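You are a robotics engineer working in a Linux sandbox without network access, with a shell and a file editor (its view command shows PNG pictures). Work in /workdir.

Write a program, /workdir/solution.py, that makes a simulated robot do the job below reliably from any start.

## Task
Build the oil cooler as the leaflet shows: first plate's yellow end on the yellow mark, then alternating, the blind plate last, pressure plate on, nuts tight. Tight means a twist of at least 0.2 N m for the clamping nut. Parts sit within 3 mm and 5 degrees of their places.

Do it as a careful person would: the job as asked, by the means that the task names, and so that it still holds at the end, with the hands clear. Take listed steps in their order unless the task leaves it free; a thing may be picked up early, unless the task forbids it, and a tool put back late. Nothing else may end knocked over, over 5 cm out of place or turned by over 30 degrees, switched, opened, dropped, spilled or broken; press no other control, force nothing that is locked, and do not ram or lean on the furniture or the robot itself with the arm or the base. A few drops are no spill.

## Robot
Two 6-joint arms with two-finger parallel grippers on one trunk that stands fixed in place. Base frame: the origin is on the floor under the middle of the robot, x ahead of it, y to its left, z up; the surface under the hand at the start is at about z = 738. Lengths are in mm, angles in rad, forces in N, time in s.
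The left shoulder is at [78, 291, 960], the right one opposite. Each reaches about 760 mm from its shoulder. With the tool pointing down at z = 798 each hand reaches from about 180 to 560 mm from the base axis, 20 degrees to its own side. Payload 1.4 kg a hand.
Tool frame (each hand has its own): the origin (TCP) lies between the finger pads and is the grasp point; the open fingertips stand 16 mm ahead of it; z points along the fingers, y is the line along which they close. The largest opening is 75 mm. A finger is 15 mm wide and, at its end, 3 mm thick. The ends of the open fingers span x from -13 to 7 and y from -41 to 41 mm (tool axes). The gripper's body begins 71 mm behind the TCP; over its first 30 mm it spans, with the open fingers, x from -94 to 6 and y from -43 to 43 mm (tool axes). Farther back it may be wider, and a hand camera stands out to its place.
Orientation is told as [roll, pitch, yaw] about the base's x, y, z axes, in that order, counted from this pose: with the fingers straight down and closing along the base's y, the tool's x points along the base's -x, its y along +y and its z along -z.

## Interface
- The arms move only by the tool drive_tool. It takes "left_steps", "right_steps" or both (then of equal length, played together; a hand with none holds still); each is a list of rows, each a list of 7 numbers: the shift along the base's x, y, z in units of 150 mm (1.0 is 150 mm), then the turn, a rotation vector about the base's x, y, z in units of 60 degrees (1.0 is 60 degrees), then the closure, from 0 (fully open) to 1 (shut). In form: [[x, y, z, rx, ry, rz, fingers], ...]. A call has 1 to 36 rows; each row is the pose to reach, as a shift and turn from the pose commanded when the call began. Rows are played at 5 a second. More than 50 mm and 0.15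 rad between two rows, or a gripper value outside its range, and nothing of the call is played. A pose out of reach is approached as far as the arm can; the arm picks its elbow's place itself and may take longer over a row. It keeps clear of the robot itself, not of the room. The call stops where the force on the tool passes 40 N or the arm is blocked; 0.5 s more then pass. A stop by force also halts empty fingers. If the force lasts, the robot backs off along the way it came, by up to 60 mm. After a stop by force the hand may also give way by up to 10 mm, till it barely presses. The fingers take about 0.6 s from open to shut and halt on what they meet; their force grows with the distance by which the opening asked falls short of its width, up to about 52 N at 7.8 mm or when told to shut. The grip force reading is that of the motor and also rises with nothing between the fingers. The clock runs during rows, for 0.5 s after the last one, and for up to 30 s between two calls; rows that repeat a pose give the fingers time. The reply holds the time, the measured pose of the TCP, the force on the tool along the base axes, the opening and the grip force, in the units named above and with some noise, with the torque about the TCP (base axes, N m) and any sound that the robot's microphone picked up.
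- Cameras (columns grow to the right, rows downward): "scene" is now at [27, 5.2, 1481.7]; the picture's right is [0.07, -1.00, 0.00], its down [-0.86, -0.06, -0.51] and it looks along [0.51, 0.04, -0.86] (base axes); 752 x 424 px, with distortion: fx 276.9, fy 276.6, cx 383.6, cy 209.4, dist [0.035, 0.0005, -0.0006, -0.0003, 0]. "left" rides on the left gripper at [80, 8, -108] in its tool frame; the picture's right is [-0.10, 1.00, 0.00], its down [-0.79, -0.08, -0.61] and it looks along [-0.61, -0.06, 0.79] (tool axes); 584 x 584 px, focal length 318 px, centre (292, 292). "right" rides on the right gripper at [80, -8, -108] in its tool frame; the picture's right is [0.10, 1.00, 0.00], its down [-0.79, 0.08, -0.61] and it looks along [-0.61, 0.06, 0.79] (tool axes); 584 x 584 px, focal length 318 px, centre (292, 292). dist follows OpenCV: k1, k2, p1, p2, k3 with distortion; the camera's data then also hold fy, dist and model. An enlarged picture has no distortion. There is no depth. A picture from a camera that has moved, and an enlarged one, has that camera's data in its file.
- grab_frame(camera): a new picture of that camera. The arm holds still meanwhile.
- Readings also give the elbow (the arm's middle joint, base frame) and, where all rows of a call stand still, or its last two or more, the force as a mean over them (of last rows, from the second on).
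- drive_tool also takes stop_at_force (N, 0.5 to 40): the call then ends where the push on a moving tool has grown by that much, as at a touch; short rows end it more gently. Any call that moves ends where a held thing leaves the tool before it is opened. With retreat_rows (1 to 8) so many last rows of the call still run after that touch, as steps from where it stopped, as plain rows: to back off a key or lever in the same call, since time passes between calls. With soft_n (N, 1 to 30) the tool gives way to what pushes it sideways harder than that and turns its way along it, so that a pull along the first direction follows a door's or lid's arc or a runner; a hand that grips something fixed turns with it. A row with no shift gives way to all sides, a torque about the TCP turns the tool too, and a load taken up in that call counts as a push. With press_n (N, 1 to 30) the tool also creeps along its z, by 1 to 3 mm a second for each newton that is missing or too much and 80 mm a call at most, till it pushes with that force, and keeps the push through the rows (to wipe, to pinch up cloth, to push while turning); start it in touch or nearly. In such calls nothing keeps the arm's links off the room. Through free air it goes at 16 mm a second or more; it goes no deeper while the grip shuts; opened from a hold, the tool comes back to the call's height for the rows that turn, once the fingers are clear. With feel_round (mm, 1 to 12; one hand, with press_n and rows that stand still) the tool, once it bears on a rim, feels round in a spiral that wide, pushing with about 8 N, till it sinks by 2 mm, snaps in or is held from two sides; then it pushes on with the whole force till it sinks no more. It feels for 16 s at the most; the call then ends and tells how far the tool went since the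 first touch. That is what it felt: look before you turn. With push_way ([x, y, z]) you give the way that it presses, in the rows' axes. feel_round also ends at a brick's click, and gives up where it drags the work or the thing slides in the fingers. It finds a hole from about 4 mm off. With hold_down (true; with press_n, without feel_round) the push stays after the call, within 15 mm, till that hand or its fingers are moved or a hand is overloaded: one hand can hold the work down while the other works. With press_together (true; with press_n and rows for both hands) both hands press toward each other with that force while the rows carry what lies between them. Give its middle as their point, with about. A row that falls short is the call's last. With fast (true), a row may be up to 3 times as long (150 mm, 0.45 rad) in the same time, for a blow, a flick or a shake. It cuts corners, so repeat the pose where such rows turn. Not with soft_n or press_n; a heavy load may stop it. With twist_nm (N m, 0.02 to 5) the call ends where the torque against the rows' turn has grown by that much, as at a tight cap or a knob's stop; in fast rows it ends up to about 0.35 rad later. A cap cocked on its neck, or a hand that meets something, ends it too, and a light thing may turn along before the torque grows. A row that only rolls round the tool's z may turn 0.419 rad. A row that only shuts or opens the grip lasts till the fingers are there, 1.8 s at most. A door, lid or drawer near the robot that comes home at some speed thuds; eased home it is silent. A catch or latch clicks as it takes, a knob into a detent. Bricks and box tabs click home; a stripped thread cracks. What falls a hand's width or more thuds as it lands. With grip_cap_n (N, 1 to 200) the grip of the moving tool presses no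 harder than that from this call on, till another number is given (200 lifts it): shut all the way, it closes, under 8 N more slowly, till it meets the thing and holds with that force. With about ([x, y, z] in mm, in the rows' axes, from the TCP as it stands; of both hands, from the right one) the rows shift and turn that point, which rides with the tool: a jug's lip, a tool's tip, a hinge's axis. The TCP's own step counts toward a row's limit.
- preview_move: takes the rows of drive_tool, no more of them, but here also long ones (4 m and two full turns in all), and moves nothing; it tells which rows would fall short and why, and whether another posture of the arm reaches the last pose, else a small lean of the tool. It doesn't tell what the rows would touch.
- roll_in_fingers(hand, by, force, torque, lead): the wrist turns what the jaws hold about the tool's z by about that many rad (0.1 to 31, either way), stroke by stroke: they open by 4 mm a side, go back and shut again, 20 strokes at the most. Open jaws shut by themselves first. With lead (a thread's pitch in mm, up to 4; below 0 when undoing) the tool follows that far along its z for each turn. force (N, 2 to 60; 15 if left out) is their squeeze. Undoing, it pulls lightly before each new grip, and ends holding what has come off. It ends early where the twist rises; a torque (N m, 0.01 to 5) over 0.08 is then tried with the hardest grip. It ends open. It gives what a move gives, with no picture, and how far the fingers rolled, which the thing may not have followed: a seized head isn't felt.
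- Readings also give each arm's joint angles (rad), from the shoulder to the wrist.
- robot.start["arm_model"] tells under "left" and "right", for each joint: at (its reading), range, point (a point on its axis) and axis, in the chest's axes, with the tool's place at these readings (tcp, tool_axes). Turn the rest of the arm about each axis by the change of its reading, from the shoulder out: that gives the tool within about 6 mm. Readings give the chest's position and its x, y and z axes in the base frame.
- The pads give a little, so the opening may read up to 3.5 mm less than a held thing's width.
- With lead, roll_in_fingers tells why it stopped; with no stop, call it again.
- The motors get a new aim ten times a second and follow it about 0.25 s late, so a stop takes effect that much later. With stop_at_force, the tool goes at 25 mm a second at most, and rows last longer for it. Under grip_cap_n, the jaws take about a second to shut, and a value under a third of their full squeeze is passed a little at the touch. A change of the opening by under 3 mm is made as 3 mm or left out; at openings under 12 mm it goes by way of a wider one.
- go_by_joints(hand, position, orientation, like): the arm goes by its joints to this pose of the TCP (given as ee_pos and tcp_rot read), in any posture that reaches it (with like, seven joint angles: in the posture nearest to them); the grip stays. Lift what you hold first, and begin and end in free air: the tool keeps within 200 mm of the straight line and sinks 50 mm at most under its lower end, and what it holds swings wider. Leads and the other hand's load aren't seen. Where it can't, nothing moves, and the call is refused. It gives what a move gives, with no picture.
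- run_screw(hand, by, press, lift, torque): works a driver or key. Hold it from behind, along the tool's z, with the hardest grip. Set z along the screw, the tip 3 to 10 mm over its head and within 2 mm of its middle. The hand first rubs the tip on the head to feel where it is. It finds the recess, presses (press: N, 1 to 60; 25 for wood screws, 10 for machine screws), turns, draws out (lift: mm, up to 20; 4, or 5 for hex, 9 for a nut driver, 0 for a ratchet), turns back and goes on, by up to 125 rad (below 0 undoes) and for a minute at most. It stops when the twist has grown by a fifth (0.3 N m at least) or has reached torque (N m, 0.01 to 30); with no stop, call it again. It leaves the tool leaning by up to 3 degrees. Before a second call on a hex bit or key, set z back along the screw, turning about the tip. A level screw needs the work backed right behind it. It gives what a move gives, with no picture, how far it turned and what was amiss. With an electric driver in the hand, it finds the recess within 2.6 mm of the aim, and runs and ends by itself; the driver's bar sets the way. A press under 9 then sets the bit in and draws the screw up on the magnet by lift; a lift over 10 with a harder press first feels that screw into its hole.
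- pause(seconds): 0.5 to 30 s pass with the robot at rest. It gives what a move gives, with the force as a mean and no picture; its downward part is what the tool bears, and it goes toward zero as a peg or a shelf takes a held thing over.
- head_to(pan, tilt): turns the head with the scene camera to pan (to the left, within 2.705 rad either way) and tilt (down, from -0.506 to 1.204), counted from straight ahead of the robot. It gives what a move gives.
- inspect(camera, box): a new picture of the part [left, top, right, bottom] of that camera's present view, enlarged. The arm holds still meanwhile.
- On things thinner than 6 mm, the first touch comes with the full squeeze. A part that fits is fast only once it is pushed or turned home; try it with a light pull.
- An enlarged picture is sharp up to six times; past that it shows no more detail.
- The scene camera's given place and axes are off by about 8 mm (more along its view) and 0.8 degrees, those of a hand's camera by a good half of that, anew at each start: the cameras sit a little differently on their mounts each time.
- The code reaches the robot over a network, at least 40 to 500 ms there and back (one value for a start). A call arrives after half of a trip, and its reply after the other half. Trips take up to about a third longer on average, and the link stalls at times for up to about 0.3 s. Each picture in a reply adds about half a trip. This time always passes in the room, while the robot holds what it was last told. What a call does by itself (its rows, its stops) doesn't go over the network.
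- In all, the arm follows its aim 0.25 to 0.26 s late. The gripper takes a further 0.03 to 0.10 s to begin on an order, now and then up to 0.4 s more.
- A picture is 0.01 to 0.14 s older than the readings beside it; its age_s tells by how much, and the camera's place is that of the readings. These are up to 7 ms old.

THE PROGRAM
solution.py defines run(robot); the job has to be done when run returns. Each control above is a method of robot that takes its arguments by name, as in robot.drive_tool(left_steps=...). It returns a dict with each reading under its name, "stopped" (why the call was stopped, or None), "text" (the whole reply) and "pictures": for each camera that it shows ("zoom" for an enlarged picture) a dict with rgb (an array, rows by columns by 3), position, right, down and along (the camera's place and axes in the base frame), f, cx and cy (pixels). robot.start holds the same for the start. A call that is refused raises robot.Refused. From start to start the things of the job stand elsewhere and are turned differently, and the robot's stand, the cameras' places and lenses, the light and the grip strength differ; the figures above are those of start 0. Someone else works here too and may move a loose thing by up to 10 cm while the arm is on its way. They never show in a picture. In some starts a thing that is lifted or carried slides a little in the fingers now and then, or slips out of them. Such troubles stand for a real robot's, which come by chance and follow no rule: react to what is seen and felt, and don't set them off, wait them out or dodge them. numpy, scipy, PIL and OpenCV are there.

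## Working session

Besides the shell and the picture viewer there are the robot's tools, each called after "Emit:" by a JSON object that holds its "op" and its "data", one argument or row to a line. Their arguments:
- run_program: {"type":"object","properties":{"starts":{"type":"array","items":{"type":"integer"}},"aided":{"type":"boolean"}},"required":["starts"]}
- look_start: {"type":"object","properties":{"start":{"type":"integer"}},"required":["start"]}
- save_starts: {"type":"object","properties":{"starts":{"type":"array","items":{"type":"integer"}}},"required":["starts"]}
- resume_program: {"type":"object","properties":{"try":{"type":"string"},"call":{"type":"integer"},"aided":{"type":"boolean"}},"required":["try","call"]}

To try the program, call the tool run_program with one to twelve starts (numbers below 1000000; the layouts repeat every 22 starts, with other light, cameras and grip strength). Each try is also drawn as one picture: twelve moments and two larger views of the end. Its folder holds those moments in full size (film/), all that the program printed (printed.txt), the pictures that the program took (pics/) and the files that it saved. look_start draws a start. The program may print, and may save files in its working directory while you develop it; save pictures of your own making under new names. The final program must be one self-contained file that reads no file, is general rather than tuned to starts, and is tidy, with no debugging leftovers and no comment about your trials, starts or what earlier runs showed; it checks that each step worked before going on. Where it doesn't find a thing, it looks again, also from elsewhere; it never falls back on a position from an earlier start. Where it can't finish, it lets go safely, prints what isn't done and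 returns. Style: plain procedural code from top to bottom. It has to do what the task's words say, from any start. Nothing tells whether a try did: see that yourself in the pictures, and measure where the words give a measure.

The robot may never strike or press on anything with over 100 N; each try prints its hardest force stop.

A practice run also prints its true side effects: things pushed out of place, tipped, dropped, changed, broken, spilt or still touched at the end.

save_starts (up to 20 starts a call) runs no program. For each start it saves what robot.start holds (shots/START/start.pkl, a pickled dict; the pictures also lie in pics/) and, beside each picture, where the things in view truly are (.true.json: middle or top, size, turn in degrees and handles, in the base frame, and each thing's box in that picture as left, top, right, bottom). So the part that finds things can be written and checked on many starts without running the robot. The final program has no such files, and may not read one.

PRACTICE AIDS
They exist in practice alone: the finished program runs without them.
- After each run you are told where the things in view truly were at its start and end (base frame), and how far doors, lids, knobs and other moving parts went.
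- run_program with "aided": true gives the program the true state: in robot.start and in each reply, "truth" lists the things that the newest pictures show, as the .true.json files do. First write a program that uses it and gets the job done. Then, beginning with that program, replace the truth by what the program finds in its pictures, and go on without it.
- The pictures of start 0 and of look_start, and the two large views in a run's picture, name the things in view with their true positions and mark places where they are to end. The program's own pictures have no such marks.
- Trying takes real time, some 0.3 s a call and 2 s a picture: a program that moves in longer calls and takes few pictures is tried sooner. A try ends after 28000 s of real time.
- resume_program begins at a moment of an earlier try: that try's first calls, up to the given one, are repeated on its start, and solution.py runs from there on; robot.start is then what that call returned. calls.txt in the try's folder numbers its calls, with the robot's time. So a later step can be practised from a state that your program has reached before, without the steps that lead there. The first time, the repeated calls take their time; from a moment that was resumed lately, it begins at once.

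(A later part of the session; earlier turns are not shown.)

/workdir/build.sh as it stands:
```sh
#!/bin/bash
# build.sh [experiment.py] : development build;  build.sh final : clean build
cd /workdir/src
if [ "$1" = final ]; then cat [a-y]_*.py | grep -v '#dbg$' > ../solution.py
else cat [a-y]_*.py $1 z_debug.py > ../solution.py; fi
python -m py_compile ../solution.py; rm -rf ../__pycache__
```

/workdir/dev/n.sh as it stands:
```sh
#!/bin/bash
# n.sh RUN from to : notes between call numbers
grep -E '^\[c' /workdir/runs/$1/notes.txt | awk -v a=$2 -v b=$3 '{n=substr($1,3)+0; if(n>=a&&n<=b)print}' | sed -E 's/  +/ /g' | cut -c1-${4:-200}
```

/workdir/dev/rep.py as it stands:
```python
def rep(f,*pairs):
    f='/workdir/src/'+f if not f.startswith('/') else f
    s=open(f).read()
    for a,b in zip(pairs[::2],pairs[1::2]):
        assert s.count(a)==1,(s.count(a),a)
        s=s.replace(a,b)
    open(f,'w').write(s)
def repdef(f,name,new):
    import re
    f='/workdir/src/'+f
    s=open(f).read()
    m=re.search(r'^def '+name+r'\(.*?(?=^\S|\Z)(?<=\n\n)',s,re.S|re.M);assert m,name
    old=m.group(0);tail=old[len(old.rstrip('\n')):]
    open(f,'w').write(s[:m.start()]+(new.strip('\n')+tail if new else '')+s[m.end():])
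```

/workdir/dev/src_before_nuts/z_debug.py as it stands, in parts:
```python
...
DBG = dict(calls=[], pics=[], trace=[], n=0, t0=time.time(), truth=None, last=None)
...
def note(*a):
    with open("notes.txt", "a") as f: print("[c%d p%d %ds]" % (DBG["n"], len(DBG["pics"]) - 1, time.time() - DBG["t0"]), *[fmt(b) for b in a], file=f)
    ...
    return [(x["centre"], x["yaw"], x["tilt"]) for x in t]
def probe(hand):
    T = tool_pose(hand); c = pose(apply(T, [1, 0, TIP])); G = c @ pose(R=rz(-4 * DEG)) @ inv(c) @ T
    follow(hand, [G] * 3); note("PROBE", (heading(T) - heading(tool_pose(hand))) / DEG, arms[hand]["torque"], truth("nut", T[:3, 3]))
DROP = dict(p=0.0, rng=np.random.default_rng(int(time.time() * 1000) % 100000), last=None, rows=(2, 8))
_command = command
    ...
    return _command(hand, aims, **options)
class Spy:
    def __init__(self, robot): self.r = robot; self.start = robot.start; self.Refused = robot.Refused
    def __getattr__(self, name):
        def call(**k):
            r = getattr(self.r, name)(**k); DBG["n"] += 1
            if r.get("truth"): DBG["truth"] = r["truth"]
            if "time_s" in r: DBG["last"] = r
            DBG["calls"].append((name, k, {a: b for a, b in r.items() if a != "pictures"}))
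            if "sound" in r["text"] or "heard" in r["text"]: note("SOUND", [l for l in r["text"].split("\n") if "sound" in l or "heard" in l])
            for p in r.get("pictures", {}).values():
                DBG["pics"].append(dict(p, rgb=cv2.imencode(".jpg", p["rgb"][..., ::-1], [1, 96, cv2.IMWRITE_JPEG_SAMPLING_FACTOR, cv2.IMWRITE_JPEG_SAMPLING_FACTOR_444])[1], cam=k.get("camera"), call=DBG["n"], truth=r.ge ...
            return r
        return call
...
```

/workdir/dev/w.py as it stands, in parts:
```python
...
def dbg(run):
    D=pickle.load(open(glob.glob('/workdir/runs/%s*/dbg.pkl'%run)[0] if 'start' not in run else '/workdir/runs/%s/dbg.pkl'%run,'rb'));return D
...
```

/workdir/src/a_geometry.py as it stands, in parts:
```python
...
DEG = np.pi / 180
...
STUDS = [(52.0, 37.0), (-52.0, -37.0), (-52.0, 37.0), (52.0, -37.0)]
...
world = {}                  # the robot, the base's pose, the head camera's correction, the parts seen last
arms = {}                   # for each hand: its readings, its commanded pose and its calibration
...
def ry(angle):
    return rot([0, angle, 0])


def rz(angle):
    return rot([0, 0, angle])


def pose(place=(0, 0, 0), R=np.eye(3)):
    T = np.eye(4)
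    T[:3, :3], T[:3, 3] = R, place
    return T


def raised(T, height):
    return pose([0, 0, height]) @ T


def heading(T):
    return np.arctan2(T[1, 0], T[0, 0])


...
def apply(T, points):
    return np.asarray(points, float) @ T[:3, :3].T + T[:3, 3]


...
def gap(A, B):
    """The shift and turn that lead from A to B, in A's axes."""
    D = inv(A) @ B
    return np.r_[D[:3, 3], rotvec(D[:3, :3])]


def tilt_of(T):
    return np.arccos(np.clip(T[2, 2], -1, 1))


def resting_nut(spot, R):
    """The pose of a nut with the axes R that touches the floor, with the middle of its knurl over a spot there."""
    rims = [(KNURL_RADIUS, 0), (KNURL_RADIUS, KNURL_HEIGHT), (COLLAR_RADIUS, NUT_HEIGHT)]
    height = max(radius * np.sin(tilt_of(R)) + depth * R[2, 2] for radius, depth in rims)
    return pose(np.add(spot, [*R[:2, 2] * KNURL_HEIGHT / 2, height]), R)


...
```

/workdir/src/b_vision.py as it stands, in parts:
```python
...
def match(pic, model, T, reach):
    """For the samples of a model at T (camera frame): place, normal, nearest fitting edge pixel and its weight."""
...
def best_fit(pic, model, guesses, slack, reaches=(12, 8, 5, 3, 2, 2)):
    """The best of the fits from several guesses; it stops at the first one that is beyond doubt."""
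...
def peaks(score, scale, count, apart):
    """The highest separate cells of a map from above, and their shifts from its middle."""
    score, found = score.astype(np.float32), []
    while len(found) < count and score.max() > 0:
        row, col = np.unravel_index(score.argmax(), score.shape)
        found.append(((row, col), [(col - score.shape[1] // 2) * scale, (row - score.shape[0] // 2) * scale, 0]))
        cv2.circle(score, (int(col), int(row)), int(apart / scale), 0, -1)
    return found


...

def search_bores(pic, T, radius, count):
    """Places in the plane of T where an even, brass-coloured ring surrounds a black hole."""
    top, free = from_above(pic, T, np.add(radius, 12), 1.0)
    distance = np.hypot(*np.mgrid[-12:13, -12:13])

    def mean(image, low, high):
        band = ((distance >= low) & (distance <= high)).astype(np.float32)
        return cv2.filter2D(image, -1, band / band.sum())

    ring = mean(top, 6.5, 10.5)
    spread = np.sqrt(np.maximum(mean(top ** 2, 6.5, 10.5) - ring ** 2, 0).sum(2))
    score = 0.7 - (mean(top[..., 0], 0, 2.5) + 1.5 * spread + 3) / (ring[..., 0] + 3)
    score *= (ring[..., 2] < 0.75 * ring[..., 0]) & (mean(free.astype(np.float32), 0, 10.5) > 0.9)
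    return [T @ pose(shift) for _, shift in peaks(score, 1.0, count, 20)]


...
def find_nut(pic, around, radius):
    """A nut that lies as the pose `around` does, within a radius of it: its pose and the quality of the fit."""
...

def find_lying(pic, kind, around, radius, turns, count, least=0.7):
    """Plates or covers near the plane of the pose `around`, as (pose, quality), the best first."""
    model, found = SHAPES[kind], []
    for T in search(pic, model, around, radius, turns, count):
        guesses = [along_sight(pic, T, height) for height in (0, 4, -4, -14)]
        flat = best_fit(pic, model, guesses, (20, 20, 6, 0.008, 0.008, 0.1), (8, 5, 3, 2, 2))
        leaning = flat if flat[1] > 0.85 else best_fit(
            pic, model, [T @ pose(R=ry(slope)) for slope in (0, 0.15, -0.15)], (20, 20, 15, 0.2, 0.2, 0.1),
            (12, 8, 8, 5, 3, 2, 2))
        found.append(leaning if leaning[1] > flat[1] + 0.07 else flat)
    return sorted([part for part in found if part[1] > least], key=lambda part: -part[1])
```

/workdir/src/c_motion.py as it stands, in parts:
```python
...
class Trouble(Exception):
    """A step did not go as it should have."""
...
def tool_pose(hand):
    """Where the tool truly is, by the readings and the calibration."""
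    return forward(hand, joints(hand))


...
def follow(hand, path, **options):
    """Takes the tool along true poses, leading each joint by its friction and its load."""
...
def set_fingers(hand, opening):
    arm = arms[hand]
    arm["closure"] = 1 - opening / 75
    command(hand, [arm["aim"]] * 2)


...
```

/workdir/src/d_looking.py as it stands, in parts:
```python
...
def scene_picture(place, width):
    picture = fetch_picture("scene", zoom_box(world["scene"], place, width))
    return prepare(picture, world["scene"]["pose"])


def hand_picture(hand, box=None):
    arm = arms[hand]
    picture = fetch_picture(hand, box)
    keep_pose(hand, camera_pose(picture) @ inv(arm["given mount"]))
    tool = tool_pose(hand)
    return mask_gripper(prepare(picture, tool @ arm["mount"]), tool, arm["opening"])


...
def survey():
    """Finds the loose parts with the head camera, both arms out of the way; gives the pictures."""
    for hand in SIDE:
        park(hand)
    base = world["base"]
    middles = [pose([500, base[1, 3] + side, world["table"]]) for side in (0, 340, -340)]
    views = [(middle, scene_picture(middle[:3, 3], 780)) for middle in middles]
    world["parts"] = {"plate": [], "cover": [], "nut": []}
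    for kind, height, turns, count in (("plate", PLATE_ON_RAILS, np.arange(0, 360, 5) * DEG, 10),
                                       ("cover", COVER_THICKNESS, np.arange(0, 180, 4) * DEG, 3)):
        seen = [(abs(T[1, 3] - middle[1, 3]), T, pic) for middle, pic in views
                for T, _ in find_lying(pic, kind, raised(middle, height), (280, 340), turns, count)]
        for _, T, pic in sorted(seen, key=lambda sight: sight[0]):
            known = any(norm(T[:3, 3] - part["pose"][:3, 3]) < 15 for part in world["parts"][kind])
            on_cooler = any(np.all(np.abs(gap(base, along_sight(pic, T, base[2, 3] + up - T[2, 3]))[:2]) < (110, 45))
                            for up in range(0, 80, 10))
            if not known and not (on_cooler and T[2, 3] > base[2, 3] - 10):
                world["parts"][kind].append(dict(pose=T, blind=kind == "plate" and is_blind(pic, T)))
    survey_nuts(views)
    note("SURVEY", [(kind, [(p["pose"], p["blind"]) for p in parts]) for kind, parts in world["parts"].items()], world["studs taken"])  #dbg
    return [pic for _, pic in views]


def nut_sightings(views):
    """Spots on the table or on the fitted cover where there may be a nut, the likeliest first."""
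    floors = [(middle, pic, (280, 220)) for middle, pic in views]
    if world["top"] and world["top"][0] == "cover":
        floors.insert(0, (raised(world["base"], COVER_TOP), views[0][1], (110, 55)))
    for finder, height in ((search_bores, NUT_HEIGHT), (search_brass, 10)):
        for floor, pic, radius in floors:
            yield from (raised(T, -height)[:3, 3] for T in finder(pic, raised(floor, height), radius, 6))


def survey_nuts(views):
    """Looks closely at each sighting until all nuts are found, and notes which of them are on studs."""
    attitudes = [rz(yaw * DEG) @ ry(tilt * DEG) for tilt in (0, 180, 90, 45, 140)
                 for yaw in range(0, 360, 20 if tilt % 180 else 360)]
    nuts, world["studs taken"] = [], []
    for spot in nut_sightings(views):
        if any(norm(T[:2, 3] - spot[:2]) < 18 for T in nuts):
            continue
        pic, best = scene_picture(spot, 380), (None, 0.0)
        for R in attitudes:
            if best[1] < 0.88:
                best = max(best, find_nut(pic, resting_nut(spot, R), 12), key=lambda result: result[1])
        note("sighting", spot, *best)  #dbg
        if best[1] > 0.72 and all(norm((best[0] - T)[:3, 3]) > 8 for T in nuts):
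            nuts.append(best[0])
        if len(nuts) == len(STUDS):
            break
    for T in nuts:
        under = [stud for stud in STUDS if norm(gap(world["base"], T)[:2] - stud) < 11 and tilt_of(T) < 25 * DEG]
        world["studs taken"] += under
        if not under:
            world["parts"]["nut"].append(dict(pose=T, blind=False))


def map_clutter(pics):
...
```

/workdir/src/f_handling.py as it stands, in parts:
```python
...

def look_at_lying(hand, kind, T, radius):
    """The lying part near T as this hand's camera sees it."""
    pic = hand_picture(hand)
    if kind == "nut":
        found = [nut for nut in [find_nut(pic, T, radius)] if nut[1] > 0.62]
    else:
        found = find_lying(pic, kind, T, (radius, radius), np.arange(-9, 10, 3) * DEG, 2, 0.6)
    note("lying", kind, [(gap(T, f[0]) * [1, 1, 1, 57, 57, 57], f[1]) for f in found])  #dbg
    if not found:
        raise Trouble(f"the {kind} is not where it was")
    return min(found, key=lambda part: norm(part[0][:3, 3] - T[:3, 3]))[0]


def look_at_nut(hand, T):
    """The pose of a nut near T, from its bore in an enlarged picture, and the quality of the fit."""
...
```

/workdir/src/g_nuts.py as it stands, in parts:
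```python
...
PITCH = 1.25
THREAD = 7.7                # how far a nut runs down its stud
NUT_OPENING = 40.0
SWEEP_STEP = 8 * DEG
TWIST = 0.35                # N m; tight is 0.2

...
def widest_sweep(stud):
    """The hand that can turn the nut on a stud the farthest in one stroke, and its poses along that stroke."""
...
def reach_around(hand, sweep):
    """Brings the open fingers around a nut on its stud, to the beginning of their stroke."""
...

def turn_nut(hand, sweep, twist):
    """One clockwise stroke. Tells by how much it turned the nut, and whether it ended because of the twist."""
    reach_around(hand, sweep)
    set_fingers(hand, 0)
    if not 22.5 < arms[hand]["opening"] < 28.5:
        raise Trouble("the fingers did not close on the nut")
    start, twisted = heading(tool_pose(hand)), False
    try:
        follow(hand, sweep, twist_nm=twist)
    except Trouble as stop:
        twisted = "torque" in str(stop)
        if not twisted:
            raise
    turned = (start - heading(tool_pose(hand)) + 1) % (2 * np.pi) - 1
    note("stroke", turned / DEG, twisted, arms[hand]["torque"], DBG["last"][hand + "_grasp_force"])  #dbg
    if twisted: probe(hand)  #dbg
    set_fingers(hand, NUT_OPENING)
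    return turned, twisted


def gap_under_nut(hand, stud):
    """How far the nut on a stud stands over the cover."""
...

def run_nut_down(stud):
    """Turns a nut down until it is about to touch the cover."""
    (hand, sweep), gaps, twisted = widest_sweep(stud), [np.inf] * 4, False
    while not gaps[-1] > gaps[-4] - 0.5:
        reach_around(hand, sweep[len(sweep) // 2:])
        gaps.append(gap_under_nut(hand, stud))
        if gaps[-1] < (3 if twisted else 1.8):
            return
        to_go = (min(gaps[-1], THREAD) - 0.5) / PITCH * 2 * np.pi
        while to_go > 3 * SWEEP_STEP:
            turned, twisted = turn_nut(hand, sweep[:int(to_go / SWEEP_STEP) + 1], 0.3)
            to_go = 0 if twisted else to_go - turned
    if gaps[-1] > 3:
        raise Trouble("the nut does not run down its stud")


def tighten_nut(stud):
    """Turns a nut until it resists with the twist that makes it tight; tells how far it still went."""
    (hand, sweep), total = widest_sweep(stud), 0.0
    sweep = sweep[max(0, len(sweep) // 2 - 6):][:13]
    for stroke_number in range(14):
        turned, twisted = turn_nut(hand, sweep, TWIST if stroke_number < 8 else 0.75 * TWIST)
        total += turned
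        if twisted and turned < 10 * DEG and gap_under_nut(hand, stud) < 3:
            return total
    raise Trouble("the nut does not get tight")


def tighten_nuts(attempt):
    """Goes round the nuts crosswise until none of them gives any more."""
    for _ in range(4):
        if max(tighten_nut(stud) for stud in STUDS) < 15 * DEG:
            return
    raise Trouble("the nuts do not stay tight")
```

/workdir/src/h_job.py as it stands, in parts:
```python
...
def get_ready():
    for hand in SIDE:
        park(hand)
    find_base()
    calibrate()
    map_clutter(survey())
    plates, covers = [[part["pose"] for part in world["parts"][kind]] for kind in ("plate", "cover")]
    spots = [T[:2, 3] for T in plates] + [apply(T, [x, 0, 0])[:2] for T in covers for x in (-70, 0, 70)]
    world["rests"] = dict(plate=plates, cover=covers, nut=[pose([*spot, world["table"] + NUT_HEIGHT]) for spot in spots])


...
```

```bash
cd /workdir/dev; cat > ed.py <<'E'
from rep import *
rep('b_vision.py','''        leaning = flat if flat[1] > 0.85 else best_fit(
            pic, model, [T @ pose(R=ry(slope)) for slope in (0, 0.15, -0.15)], (20, 20, 15, 0.2, 0.2, 0.1),
            (12, 8, 8, 5, 3, 2, 2))
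''','''        guesses = [flat[0]] + [T @ pose(R=ry(slope)) for slope in (0, 0.15, -0.15)] if flat[1] < 0.85 else []
        leaning = best_fit(pic, model, guesses, (20, 20, 15, 0.2, 0.2, 0.1), (12, 8, 8, 5, 3, 2, 2))
''')
repdef('f_handling.py','look_at_lying','''
def look_at_lying(hand, kind, T, radius):
    """The lying part near T as this hand's camera sees it."""
    pic, best = hand_picture(hand), (None, 0.6)
    for around in [raised(T, height) for height in (0, 6, -6)]:
        if best[1] < 0.8:
            found = [find_nut(pic, around, radius)] if kind == "nut" else find_lying(
                pic, kind, around, (radius, radius), np.arange(-9, 10, 3) * DEG, 2)
            best = max([best] + found, key=lambda part: part[1])
    note("lying", kind, best[0] is not None and gap(T, best[0]) * [1, 1, 1, 57, 57, 57], best[1])  #dbg
    if best[0] is None:
        raise Trouble(f"the {kind} is not where it was")
    return best[0]
''')
rep('b_vision.py',', count, least=0.7):',', count):','''    return sorted([part for part in found if part[1] > least], key=lambda part: -part[1])''','    return found','as (pose, quality), the best first.','as (pose, quality).')
rep('d_looking.py','''                for T, _ in find_lying(pic, kind, raised(middle, height), (280, 340), turns, count)]''',
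'''                for T, quality in find_lying(pic, kind, raised(middle, height), (280, 340), turns, count)
                if quality > 0.7]''','(middle, pic, (280, 220))','(middle, pic, (230, 220))')
repdef('d_looking.py','survey_nuts','''
def survey_nuts(views):
    """Looks closely at each sighting until all nuts are found, and notes which of them are on studs."""
    attitudes = [rz(yaw * DEG) @ ry(tilt * DEG) for tilt in (0, 180, 90, 20, 160, 45, 135, 68, 112)
                 for yaw in range(0, 360, 20 if tilt % 180 else 360)]
    nuts, world["studs taken"] = [], []
    for spot in nut_sightings(views):
        if any(norm(T[:2, 3] - spot[:2]) < 18 for T, _ in nuts):
            continue
        pic, best = scene_picture(spot, 380), (None, 0.0)
        for R in attitudes:
            if best[1] < 0.88:
                best = max(best, find_nut(pic, resting_nut(spot, R), 12), key=lambda nut: nut[1])
        note("sighting", spot, *best)  #dbg
        if best[1] > 0.72 and all(norm((best[0] - T)[:3, 3]) > 8 for T, _ in nuts):
            nuts.append(best)
        if sum(quality > 0.85 for _, quality in nuts) == len(STUDS):
            break
    for T, _ in sorted(nuts, key=lambda nut: -nut[1])[:len(STUDS)]:
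        under = [stud for stud in STUDS if norm(gap(world["base"], T)[:2] - stud) < 11 and tilt_of(T) < 25 * DEG]
        world["studs taken"] += under
        if not under:
            world["parts"]["nut"].append(dict(pose=T, blind=False))
''')
repdef('g_nuts.py','turn_nut','''
def turn_nut(hand, sweep, step):
    """One clockwise stroke, cut short once the nut resists. Tells how far it went and the twist after each step."""
    arm, twists = arms[hand], []
    reach_around(hand, sweep)
    set_fingers(hand, 0)
    if not 22.5 < arm["opening"] < 28.5:
        raise Trouble("the fingers did not close on the nut")
    start = heading(tool_pose(hand))
    try:
        for first in range(1, len(sweep), step):
            follow(hand, sweep[first:first + step])
            twists.append(arm["torque"][2])
            if sum(twist > TWIST for twist in twists) == 3:
                break
    except Trouble as stop:
        if "left the tool" not in str(stop):
            raise
    turned = (start - heading(tool_pose(hand)) + 1) % (2 * np.pi) - 1
    note("stroke", turned / DEG, np.array(twists), DBG["last"][hand + "_grasp_force"])  #dbg
    set_fingers(hand, NUT_OPENING)
    return turned, twists
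''')
repdef('g_nuts.py','run_nut_down','''
def run_nut_down(stud):
    """Turns a nut down until it is about to touch the cover."""
    (hand, sweep), gaps, resists = widest_sweep(stud), [np.inf] * 4, False
    while not gaps[-1] > gaps[-4] - 0.5:
        reach_around(hand, sweep[len(sweep) // 2:])
        gaps.append(gap_under_nut(hand, stud))
        if gaps[-1] < (3 if resists else 1.8):
            return
        to_go = (min(gaps[-1], THREAD) - 0.7) / PITCH * 2 * np.pi
        for _ in range(40):
            turned, twists = turn_nut(hand, sweep[:int(to_go / SWEEP_STEP) + 1], len(sweep))
            to_go, resists = to_go - turned, max(twists, default=TWIST) > 0.8 * TWIST
            if resists or to_go < 3 * SWEEP_STEP:
                break
    if gaps[-1] > 3:
        raise Trouble("the nut does not run down its stud")
''')
repdef('g_nuts.py','tighten_nut','''
def tighten_nut(stud):
    """Turns a nut until it has three times resisted with the twist that makes it tight, down on the cover."""
    (hand, sweep), resisted = widest_sweep(stud), 0
    for _ in range(16):
        resisted += sum(twist > TWIST for twist in turn_nut(hand, sweep[max(0, len(sweep) // 2 - 7):][:15], 2)[1])
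        if resisted >= 3:
            if gap_under_nut(hand, stud) < 3:
                return
            resisted = 0
    raise Trouble("the nut does not get tight")
''')
repdef('g_nuts.py','tighten_nuts','''
def tighten_nuts(attempt):
    """Goes round the nuts crosswise, and once more, since each of them eases the others."""
    for stud in STUDS * 2:
        tighten_nut(stud)
''')
rep('g_nuts.py','TWIST = 0.35                # N m; tight is 0.2','TWIST = 0.3                 # N m: the 0.2 that make a nut tight, and the friction in the wrist')
rep('h_job.py','''    spots = [T[:2, 3] for T in plates] + [apply(T, [x, 0, 0])[:2] for T in covers for x in (-70, 0, 70)]
''','''    spots = [(A + B)[:2, 3] / 2 for A, B in itertools.combinations(plates, 2) if norm((A - B)[:2, 3]) < 100]
    spots += [apply(T, [x, 0, 0])[:2] for T in covers for x in (-70, 0, 70)]
''')
E
python ed.py; cd ..; tail -22 src/g_nuts.py; sed -i 's/^RESUME = .*/RESUME = ("027_start3", 15, 786)/' src/z_debug.py; ./build.sh; sed -n '784,790p' runs/027_start3/calls.txt | cut -c1-100; cat dev/slips.py | head -20
```

```text
                break
    if gaps[-1] > 3:
        raise Trouble("the nut does not run down its stud")


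def tighten_nut(stud):
    """Turns a nut until it has three times resisted with the twist that makes it tight, down on the cover."""
    (hand, sweep), resisted = widest_sweep(stud), 0
    for _ in range(16):
        resisted += sum(twist > TWIST for twist in turn_nut(hand, sweep[max(0, len(sweep) // 2 - 7):][:15], 2)[1])
        if resisted >= 3:
            if gap_under_nut(hand, stud) < 3:
                return
            resisted = 0
    raise Trouble("the nut does not get tight")


def tighten_nuts(attempt):
    """Goes round the nuts crosswise, and once more, since each of them eases the others."""
    for stud in STUDS * 2:
        tighten_nut(stud)

784 1215.5 s drive_tool
785 1215.5 s grab_frame
786 1215.8 s inspect
787 1217.2 s drive_tool
788 1218.8 s drive_tool
789 1219.6 s drive_tool
790 1220.7 s drive_tool
from w import *
for d in sorted(glob.glob('/workdir/runs/%s*'%sys.argv[1])):
  run=d.split('/')[-1];D=dbg(run);C=D['calls'];print(run)
  for i,(n,k,r) in enumerate(C):
    if r.get('stopped') and 'torque' not in r['stopped']:
        h='left' if 'left_steps' in k else 'right'
        prev=[c[2] for c in C[:i] if h+'_ee_pos' in c[2]][-2:];nx=[c[2] for c in C[i+1:] if h+'_ee_pos' in c[2]][:1]
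        print(' ',i+1,h[0],r['stopped'][11:17],'/%d'%len(k[h+'_steps']),[(round(p['time_s']-r['time_s'],1),*np.round(p[h+'_ee_pos']).astype(int).tolist(),p[h+'_gripper_width'],p[h+'_grasp_force']) for p in prev+[r]],[(p[h+'_gripper_width'],p[h+'_grasp_force']) for p in nx],[l for c in C[i:i+3] for l in c[2]['text'].split('\n') if 'thud' in l])
```

```bash
cd /workdir; sed -i 's/^RESUME = .*/RESUME = None/' src/z_debug.py; python - <<'E'
import re
s=open('src/z_debug.py').read()
a=s.index('DROP = dict');b=s.index('class Spy');s=s[:a]+s[b:]
a=s.index('def probe');b=s.index('class Spy');s=s[:a]+s[b:]
open('src/z_debug.py','w').write(s)
E
./build.sh
```

```text
(no output)
```

Emit:
{"op": "run_program", "data": {
  "starts": [8,5,7,4],
  "aided": true
}}

```text
start 8: the program ran to its end; ended at 1310 s after 844 calls; force stops 0; side effects: none; picture: runs/028_start8/film.png
truly, at the start (base frame, mm): channel plate middle [339.0, 302.0, 748.0], turned -88.0 degrees; channel plate middle [427.0, 305.0, 748.0], turned -88.0 degrees; channel plate middle [515.0, 307.0, 748.0], turned -88.0 degrees; channel plate middle [603.0, 310.0, 748.0], turned -88.0 degrees; channel plate middle [366.0, -187.0, 748.0], turned -84.0 degrees; channel plate middle [453.0, -178.0, 748.0], turned -84.0 degrees; channel plate middle [541.0, -169.0, 748.0], turned -84.0 degrees; channel plate middle [628.0, -160.0, 748.0], turned -84.0 degrees; blind plate middle [628.0, 98.0, 748.0], turned -93.0 degrees; pressure plate middle [362.0, 48.0, 749.0], turned -89.0 degrees; clamping nut middle [348.0, 459.0, 740.0], turned -64.0 degrees; clamping nut middle [435.0, 443.0, 740.0], turned -65.0 degrees; clamping nut middle [406.0, -324.0, 740.0], turned -59.0 degrees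; clamping nut middle [491.0, -331.0, 740.0], turned -123.0 degrees; plate rest middle [497.0, -174.0, 739.0], turned -84.0 degrees; distance tube middle [477.0, -402.0, 814.0], turned -85.0 degrees
truly, at the end (base frame, mm): channel plate middle [495.0, 80.0, 790.0], turned 94.0 degrees; channel plate middle [495.0, 80.0, 786.0], turned -85.0 degrees; pressure plate middle [495.0, 80.0, 836.0], turned -86.0 degrees; clamping nut middle [529.0, 135.0, 835.0], turned -118.0 degrees; clamping nut middle [455.0, 129.0, 835.0], turned -161.0 degrees; clamping nut middle [463.0, 25.0, 835.0], turned -83.0 degrees; clamping nut middle [537.0, 31.0, 835.0], turned -99.0 degrees; retaining cap middle [392.0, -556.0, 739.0], turned -85.0 degrees; filter candle middle [465.0, -602.0, 803.0], turned -85.0 degrees; distance tube middle [487.0, -518.0, 814.0], turned -85.0 degrees; drive shaft middle [482.0, -460.0, 818.0], turned -85.0 degrees; bronze bush middle [397.0, -686.0, 746.0], turned -85.0 degrees; filter candle middle [470.0, -658.0, 803.0], turned -85.0 degrees; distance tube middle [477.0, -402.0, 814.0], turned -85.0 degrees; filter candle middle [521.0, -597.0, 803.0], turned -85.0 degrees; shaft holder middle [482.0, -460.0, 760.0], turned -85.0 degrees

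start 5: the program ran to its end; ended at 574 s after 346 calls; force stops 0; side effects: none; picture: runs/028_start5/film.png
truly, at the start (base frame, mm): channel plate middle [375.0, 261.0, 762.0], turned -90.0 degrees; channel plate middle [463.0, 261.0, 762.0], turned -90.0 degrees; channel plate middle [551.0, 261.0, 762.0], turned -90.0 degrees; channel plate middle [639.0, 261.0, 762.0], turned -90.0 degrees; channel plate middle [393.0, -241.0, 762.0], turned -84.0 degrees; channel plate middle [481.0, -231.0, 762.0], turned -84.0 degrees; channel plate middle [568.0, -222.0, 762.0], turned -84.0 degrees; channel plate middle [656.0, -212.0, 762.0], turned -84.0 degrees; blind plate middle [657.0, 43.0, 762.0], turned -92.0 degrees; pressure plate middle [410.0, -1.0, 763.0], turned -84.0 degrees; clamping nut middle [425.0, 398.0, 754.0], turned -89.0 degrees; clamping nut middle [535.0, 411.0, 754.0], turned -70.0 degrees; clamping nut middle [453.0, -398.0, 754.0], turned 126.0 degrees; clamping nut middle [566.0, -414.0, 754.0], turned -78.0 degrees; plate rest middle [525.0, -226.0, 753.0], turned -84.0 degrees; plate rest middle [507.0, 261.0, 753.0], turned -90.0 degrees
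truly, at the end (base frame, mm): channel plate middle [534.0, 17.0, 808.0], turned -87.0 degrees; channel plate middle [534.0, 17.0, 804.0], turned 93.0 degrees; channel plate middle [535.0, 16.0, 800.0], turned -87.0 degrees; channel plate middle [534.0, 16.0, 824.0], turned -87.0 degrees; channel plate middle [535.0, 17.0, 820.0], turned 94.0 degrees; channel plate middle [535.0, 17.0, 812.0], turned 94.0 degrees; channel plate middle [535.0, 16.0, 816.0], turned -86.0 degrees; channel plate middle [534.0, 16.0, 828.0], turned 94.0 degrees; blind plate middle [534.0, 17.0, 832.0], turned -86.0 degrees; pressure plate middle [416.0, -9.0, 763.0], turned -85.0 degrees; clamping nut middle [425.0, 398.0, 754.0], turned -89.0 degrees; clamping nut middle [535.0, 411.0, 754.0], turned -70.0 degrees; clamping nut middle [453.0, -398.0, 754.0], turned 126.0 degrees; clamping nut middle [566.0, -414.0, 754.0], turned -78.0 degrees; retaining cap middle [420.0, -618.0, 754.0], turned -86.0 degrees; distance tube middle [508.0, -466.0, 829.0], turned -86.0 degrees
Looking again: the left arm was stopped: the pose was not reached.
Stopped: the left arm was stopped: the pose was not reached. Not done: the pressure plate, nut 1, nut 2, nut 3, nut 4, tightening the nuts.

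start 7: the program ran to its end; ended at 780 s after 444 calls; force stops 0; side effects: none; picture: runs/028_start7/film.png
truly, at the start (base frame, mm): channel plate middle [370.0, 253.0, 747.0], turned -87.0 degrees; channel plate middle [458.0, 258.0, 747.0], turned -87.0 degrees; channel plate middle [546.0, 263.0, 747.0], turned -87.0 degrees; channel plate middle [634.0, 268.0, 747.0], turned -87.0 degrees; channel plate middle [420.0, -246.0, 747.0], turned -86.0 degrees; channel plate middle [507.0, -239.0, 747.0], turned -86.0 degrees; channel plate middle [595.0, -233.0, 747.0], turned -86.0 degrees; channel plate middle [683.0, -226.0, 747.0], turned -86.0 degrees; blind plate middle [658.0, 39.0, 747.0], turned -96.0 degrees; pressure plate middle [405.0, 13.0, 748.0], turned -85.0 degrees; clamping nut middle [343.0, 383.0, 739.0], turned -111.0 degrees; clamping nut middle [511.0, 400.0, 739.0], turned -83.0 degrees; clamping nut middle [410.0, -378.0, 739.0], turned -118.0 degrees; clamping nut middle [465.0, -396.0, 739.0], turned -114.0 degrees; plate rest middle [502.0, 261.0, 738.0], turned -87.0 degrees; plate rest middle [551.0, -236.0, 738.0], turned -86.0 degrees
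truly, at the end (base frame, mm): channel plate middle [537.0, 3.0, 801.0], turned -87.0 degrees; channel plate middle [537.0, 3.0, 789.0], turned 93.0 degrees; channel plate middle [537.0, 3.0, 793.0], turned -87.0 degrees; channel plate middle [538.0, 3.0, 809.0], turned -87.0 degrees; channel plate middle [536.0, 3.0, 797.0], turned 93.0 degrees; channel plate middle [537.0, 3.0, 785.0], turned -87.0 degrees; channel plate middle [538.0, 3.0, 805.0], turned 93.0 degrees; channel plate middle [538.0, 4.0, 813.0], turned 93.0 degrees; blind plate middle [536.0, 3.0, 817.0], turned -87.0 degrees; pressure plate middle [412.0, 4.0, 748.0], turned -86.0 degrees; clamping nut middle [343.0, 383.0, 739.0], turned -111.0 degrees; clamping nut middle [511.0, 400.0, 739.0], turned -83.0 degrees; clamping nut middle [410.0, -378.0, 739.0], turned -118.0 degrees; clamping nut middle [465.0, -396.0, 739.0], turned -114.0 degrees; retaining cap middle [418.0, -630.0, 739.0], turned -87.0 degrees; distance tube middle [507.0, -479.0, 813.0], turned -87.0 degrees
Looking again: the left arm was stopped: stopped in row 3 (left hand): the held thing left the tool; the commanded pose is now the measured one.
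Looking again: the fingers did not close on the plate.
Looking again: the left arm was stopped: the pose was not reached.
Stopped: the left arm was stopped: the pose was not reached. Not done: the pressure plate, nut 1, nut 2, nut 3, nut 4, tightening the nuts.

start 4: the program ran to its end; ended at 1623 s after 882 calls; force stops 0; side effects: none; picture: runs/028_start4/film.png
truly, at the start (base frame, mm): channel plate middle [379.0, 280.0, 752.0], turned -94.0 degrees; channel plate middle [467.0, 274.0, 752.0], turned -94.0 degrees; channel plate middle [555.0, 268.0, 752.0], turned -94.0 degrees; channel plate middle [642.0, 262.0, 752.0], turned -94.0 degrees; channel plate middle [371.0, -210.0, 752.0], turned -93.0 degrees; channel plate middle [458.0, -214.0, 752.0], turned -93.0 degrees; channel plate middle [546.0, -219.0, 752.0], turned -93.0 degrees; channel plate middle [634.0, -224.0, 752.0], turned -93.0 degrees; blind plate middle [625.0, 6.0, 752.0], turned -94.0 degrees; pressure plate middle [380.0, 27.0, 753.0], turned -93.0 degrees; clamping nut middle [503.0, 405.0, 744.0], turned -104.0 degrees; clamping nut middle [571.0, 408.0, 744.0], turned -92.0 degrees; clamping nut middle [447.0, -345.0, 744.0], turned -145.0 degrees; clamping nut middle [519.0, -411.0, 744.0], turned -67.0 degrees; plate rest middle [502.0, -217.0, 743.0], turned -93.0 degrees; distance tube middle [436.0, -455.0, 818.0], turned -93.0 degrees
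truly, at the end (base frame, mm): channel plate middle [516.0, 22.0, 798.0], turned -93.0 degrees; channel plate middle [516.0, 21.0, 790.0], turned -93.0 degrees; channel plate middle [517.0, 20.0, 794.0], turned 87.0 degrees; channel plate middle [517.0, 21.0, 810.0], turned 87.0 degrees; channel plate middle [516.0, 20.0, 802.0], turned 87.0 degrees; channel plate middle [516.0, 21.0, 806.0], turned -93.0 degrees; channel plate middle [517.0, 20.0, 814.0], turned -93.0 degrees; pressure plate middle [516.0, 21.0, 841.0], turned -93.0 degrees; clamping nut middle [482.0, 75.0, 840.0], turned 147.0 degrees; clamping nut middle [556.0, 71.0, 840.0], turned -160.0 degrees; clamping nut middle [551.0, -33.0, 840.0], turned -148.0 degrees; clamping nut middle [477.0, -29.0, 840.0], turned -94.0 degrees; retaining cap middle [332.0, -596.0, 743.0], turned -93.0 degrees; distance tube middle [430.0, -571.0, 818.0], turned -93.0 degrees; filter candle middle [398.0, -651.0, 807.0], turned -93.0 degrees; drive shaft middle [433.0, -513.0, 822.0], turned -93.0 degrees
Looking again: the left arm was stopped: the pose was not reached.
```

```bash
cd /workdir/dev; cat > st.py <<'E'
from w import *
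import re
for run in sys.argv[1:]:
    D=dbg(run)
    for l in open('../runs/%s/notes.txt'%run):
        if 'STOPPED' in l:
            c=int(re.match(r'\[c(\d+)',l).group(1));h=l.split()[4]
            for n,k,r in D['calls'][c-2:c]:
                if n=='drive_tool' and h+'_steps' in k: print(run,c,len(k[h+'_steps']),np.array(k[h+'_steps'][-1])*[150,150,150,60,60,60,1],r[h+'_ee_pos'],r[h+'_gripper_width'],r[h+'_ft_force'],r[h+'_joint angles'],[x[:230] for x in r['text'].split('\n') if not re.match(r'(left|right|time|chest|head|truth)',x) or 'reach' in x])
E
python st.py 028_start5 028_start7 028_start4; grep -h 'PLAN cover' ../runs/028*/notes.txt | sed -E 's/  +/ /g'; awk '/CHECKPOINT 15/{f=1} f' ../runs/028_start4/notes.txt | grep -E 'stroke|GAP' | sed -E 's/  +/ /g' | cut -c1-130
```

```text
028_start5 327 2 [0. 0. 0. 0. 0. 0. 1.] [407.6, 2.7, 773.6] 13.8 [-0.5, 0.8, 0.9] [0.562, 0.67, 0.0, 1.943, -0.03, 0.995, -0.716] []
028_start5 327 3 [ 17.75 -16.73  53.19  -4.43  -4.45  -1.1    1.  ] [405.8, 3.5, 790.5] 13.8 [-0.3, 0.0, -5.4] [0.562, 0.623, 0.0, 1.934, 0.035, 0.993, -0.717] []
028_start5 344 7 [  8.   -11.42  97.86  -2.24  -2.33  -0.62   0.36] [441.6, -31.9, 914.7] 47.9 [-0.2, -0.3, -2.3] [0.569, 0.457, 0.0, 1.737, 0.195, 0.946, -0.712] []
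028_start5 344 21 [-240.03  553.47  107.08   35.36   46.18   80.01    0.36] [200.8, 516.5, 1030.5] 47.9 [-0.2, -2.0, -1.2] [-0.86, 0.03, 0.0, 1.592, 1.487, 1.571, -0.897] []
028_start7 152 2 [0. 0. 0. 0. 0. 0. 1.] [370.9, 258.1, 753.2] 57.2 [-0.4, -0.2, 2.4] [-0.024, 0.518, 0.0, 2.192, 0.419, 1.021, -1.545] []
028_start7 152 3 [10.79  0.91 30.25 -0.34 -1.96  0.26  1.  ] [374.2, 258.3, 775.4] 0.0 [-0.8, -0.6, -1.6] [-0.024, 0.456, 0.0, 2.168, 0.501, 1.021, -1.545] ['stopped in row 3 (left hand): the held thing left the tool; the commanded pose is now the measured one']
028_start7 426 1 [ 1.19 -0.6   4.18 -0.14 -0.26 -0.01  1.  ] [534.2, 11.3, 878.1] 13.8 [-5.0, 2.3, -5.0] [0.405, 0.935, 0.0, 0.962, 0.838, 0.876, -0.96] []
028_start7 426 1 [ 1.75 -0.81 12.89 -0.68 -1.55 -0.01  1.  ] [535.8, 11.0, 879.2] 13.8 [-1.0, 0.4, -5.2] [0.403, 0.934, 0.0, 0.963, 0.829, 0.874, -0.96] []
028_start7 442 8 [  5.88  -8.8  124.93  -2.23  -3.7   -0.57   0.36] [426.1, -8.1, 911.7] 47.8 [0.8, -1.1, -3.7] [0.534, 0.384, 0.0, 1.85, 0.195, 0.902, -0.792] []
028_start7 442 21 [-232.06  531.4   118.88   33.88   45.03   80.71    0.36] [193.7, 519.2, 1039.1] 47.8 [-0.8, -0.6, -2.2] [-0.909, 0.021, 0.0, 1.56, 1.525, 1.525, -0.972] []
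028_start4 385 2 [0.   0.   0.   0.   0.   0.   0.47] [481.0, 77.8, 857.6] 40.0 [-0.4, -0.6, -0.9] [0.485, 0.941, 0.0, 0.92, 1.384, 1.326, -1.943] []
028_start4 385 9 [   3.7    -0.33    8.48   -1.1    -2.03 -142.89    0.47] [481.8, 76.5, 858.7] 40.0 [1.9, -0.6, 0.6] [0.489, 0.948, 0.0, 0.904, 1.41, 1.346, -2.046] ['left hand out of reach, approached as far as the arm can: row 1 (row 1: joint 6 at its end (1 is at the shoulder); short by 2.0 mm and 0.175 rad)']
[c302 p106 509s] PLAN cover [ 0. 0. 44.] [381.13 29.72 747.59 -0.21 0.04 87.04] left [ 7.14 -0. 19.07 180. 40. -0. ] 
[c317 p106 527s] PLAN cover [ 0. 0. 44.] [404.69 -5.8 759.23 -0.16 0.07 95.67] left [ 7.99 -0. 18.4 180. 45. -0. ] 
[c409 p136 690s] PLAN cover [ 0. 0. 44.] [402.54 8.81 742.06 -0.2 0.01 94.74] left [ 7.99 -0. 18.4 180. 45. -0. ] 
[c298 p102 441s] PLAN cover [ 0. 0. 44.] [358.22 48.42 745.41 -0.21 0.06 91.67] left [ 3.27 -0. 20.9 180. 20. -0. ] 
[c680 p165 1372s] stroke 111.69 [0.07 0.07 0.05 0.07 0.04 0.06 0.07] 60.20
[c690 p165 1399s] stroke 111.54 [0.06 0.04 0.03 0.06 0.07 0.14 0.04] 59.60
[c698 p165 1425s] stroke 76.47 [0.18 0.28 0.43 0.54 0.59] 60.20
[c701 p167 1430s] GAP [ 0.08 -0.11 0.13 -0.19 0.56 0. ] 0.90 (((482.00, 75.00, 839.00), 147.00, 0))
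[c715 p167 1456s] stroke 112.57 [0.08 0.1 0.07 0.07 0.07 0.09 0.04] 60.30
[c725 p167 1476s] stroke 111.73 [0.1 0.07 0.02 0.12 0.08 0.1 0.05] 60.00
[c735 p167 1495s] stroke 111.26 [0.02 0.06 0.02 0.09 0.08 0.02 0.01] 60.00
[c745 p167 1528s] stroke 111.34 [0.11 0.05 0.07 0.09 0.19 0.13 0.15] 60.00
[c753 p167 1557s] stroke 76.87 [0.24 0.45 0.55 0.22 0.56] 59.80
[c756 p169 1563s] GAP [ 0.32 -1.33 0.18 0.87 0.31 0. ] 1.00 (((551.00, -33.00, 840.00), -126.00, 0))
[c769 p169 1587s] stroke 111.71 [0.02 0.05 0.01 0.04 0.08 0.05 0.01] 60.00
[c779 p169 1610s] stroke 111.14 [0.08 0.05 0.05 0.1 0.04 0.07 0.09] 59.80
[c788 p169 1633s] stroke 75.26 [0.05 0.23 0.5 0.36 0.8 ] 60.10
[c791 p171 1638s] GAP [ 0.67 -0.48 0.73 0.7 0.32 0. ] 0.90 (((477.00, -29.00, 839.00), -93.00, 0))
[c805 p171 1664s] stroke 112.09 [0.09 0.09 0.08 0.1 0.1 0.08 0.08] 59.70
[c815 p171 1683s] stroke 112.17 [0.01 0.09 0.05 0.05 0.09 0.09 0.1 ] 60.10
[c822 p171 1713s] stroke 61.67 [0.18 0.51 0.7 0.42] 60.00
[c825 p173 1721s] GAP [-0.67 -1.04 -1.3 0.96 0.26 0. ] 1.00 (((556.00, 71.00, 840.00), -150.00, 0))
[c834 p173 1742s] stroke 43.63 [0.71 0.35 0.68] 59.70
[c837 p175 1747s] GAP [-0.55 -0.1 0.88 0.46 -0.06 0. ] 0.92 (((482.00, 75.00, 840.00), 147.00, 0))
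[c849 p175 1781s] stroke 76.80 [0.26 0.55 0.63 0.25 0.62] 60.10
[c852 p177 1785s] GAP [ 0.07 -1.36 0.09 0.67 0.25 -0. ] 1.00 (((551.00, -33.00, 840.00), -148.00, 0))
[c861 p177 1808s] stroke 44.24 [0.49 0.48 0.6 ] 60.50
[c864 p179 1813s] GAP [ 0.44 -0.7 0.57 0.83 -0.04 -0. ] 0.88 (((477.00, -29.00, 840.00), -94.00, 0))
[c874 p179 1838s] stroke 46.24 [0.48 0.69 0.32] 59.80
[c877 p181 1843s] GAP [-0.09 -1. -0.25 -0.25 0.02 0. ] 1.00 (((556.00, 71.00, 840.00), -160.00, 0))
```

```bash
cd /workdir/dev; python - <<'E'
from w import *
D=dbg('028_start4')
for c in range(380,388):
    n,k,r=D['calls'][c]
    if n=='drive_tool': print(c+1,k.get('fast'),np.array(k['left_steps'])[:,5]*60,r['left_joint angles'][-1],r['left_gripper_width'],r['stopped'])
E
./n.sh 028_start4 345 400 150 | grep -v base; grep -n "out of reach" -r ../runs/0[12]*/notes.txt | cut -c1-260 | head -5
```

```text
381 True [   8.82   24.73   40.69   56.64   72.6    88.58  104.56  120.87  136.88  152.9   168.94 -174.97 -158.92 -142.83] 1.843 40.0 None
382 None [0. 0.] 1.847 24.4 None
383 None [  -4.6    -9.19  -17.21  -25.26  -33.3   -41.34  -49.38  -57.41  -65.44  -73.46  -81.48  -89.5   -97.5  -105.51 -113.5  -121.47 -129.46 -137.43 -145.41 -153.37 -161.34 -169.29 -177.25  174.68
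  166.73  158.78  150.8   142.83] -1.943 24.0 None
384 None [0. 0.] -1.943 40.0 None
385 True [ -15.88  -31.75  -47.63  -63.51  -79.39  -95.26 -111.14 -127.02 -142.89] -2.046 40.0 None
387 None [0. 0.] -2.046 50.4 None
388 None [0.2 0.2 0.2 0.2] -2.049 50.4 None
[c348 p122 569s] GAP [-1.36 0.24 8.01 0.09 -0.1 0. ] 1.00 (((482.00, 75.00, 847.00), -137.00, 0))
[c351 p122 578s] stroke 215.30 [0.03] 59.80
[c355 p122 590s] stroke 215.72 [0.05] 59.90
[c359 p122 603s] stroke 216.18 [0.06] 60.50
[c363 p122 619s] stroke 216.01 [0.08] 59.50
[c367 p122 631s] stroke 215.74 [0.07] 60.20
[c371 p122 642s] stroke 215.84 [0.04] 60.30
[c375 p122 654s] stroke 215.66 [0.05] 60.20
[c379 p122 671s] stroke 215.66 [0.05] 60.10
[c383 p122 689s] stroke 216.19 [0.02] 60.20
[c385 p122 692s] STOPPED left time_s: 708.1
[c385 p122 692s] TROUBLE the left arm was stopped: the pose was not reached (((516.00, 22.00, 798.00), -93.00, 0), ((516.00, 21.00, 790.00), -93.00, 0
[c393 p126 717s] sighting [484.23 77.64 835.49] [483.87 77.8 851.09 -0.08 0.09 0. ] 0.95
[c394 p127 720s] sighting [554. 90.09 739.49] [ 550.22 90.01 757.78 -0.18 26.03 -144.45] 0.50
[c395 p128 725s] sighting [571. 411.09 739.49] [571.47 411.01 754.76 -0.16 0.16 -0. ] 0.86
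[c396 p129 727s] sighting [ 450. -342.91 739.49] [ 450.62 -342.92 754.66 0.12 0.05 -0.01] 0.91
[c397 p130 728s] sighting [ 522. -407.91 739.49] [ 522.88 -408.49 754.49 0.06 0.15 0. ] 0.92
[c397 p130 728s] SURVEY ((plate, ()), (cover, ()), (nut, (([ 522.88 -408.49 754.49 0.06 0.15 0. ], False), ([ 450.62 -342.92 754.66 0.12 0.05 -0.01], 
../runs/028_start4/notes.txt:252:left hand out of reach, approached as far as the arm can: row 1 (row 1: joint 6 at its end (1 is at the shoulder); short by 2.0 mm and 0.175 rad)
```

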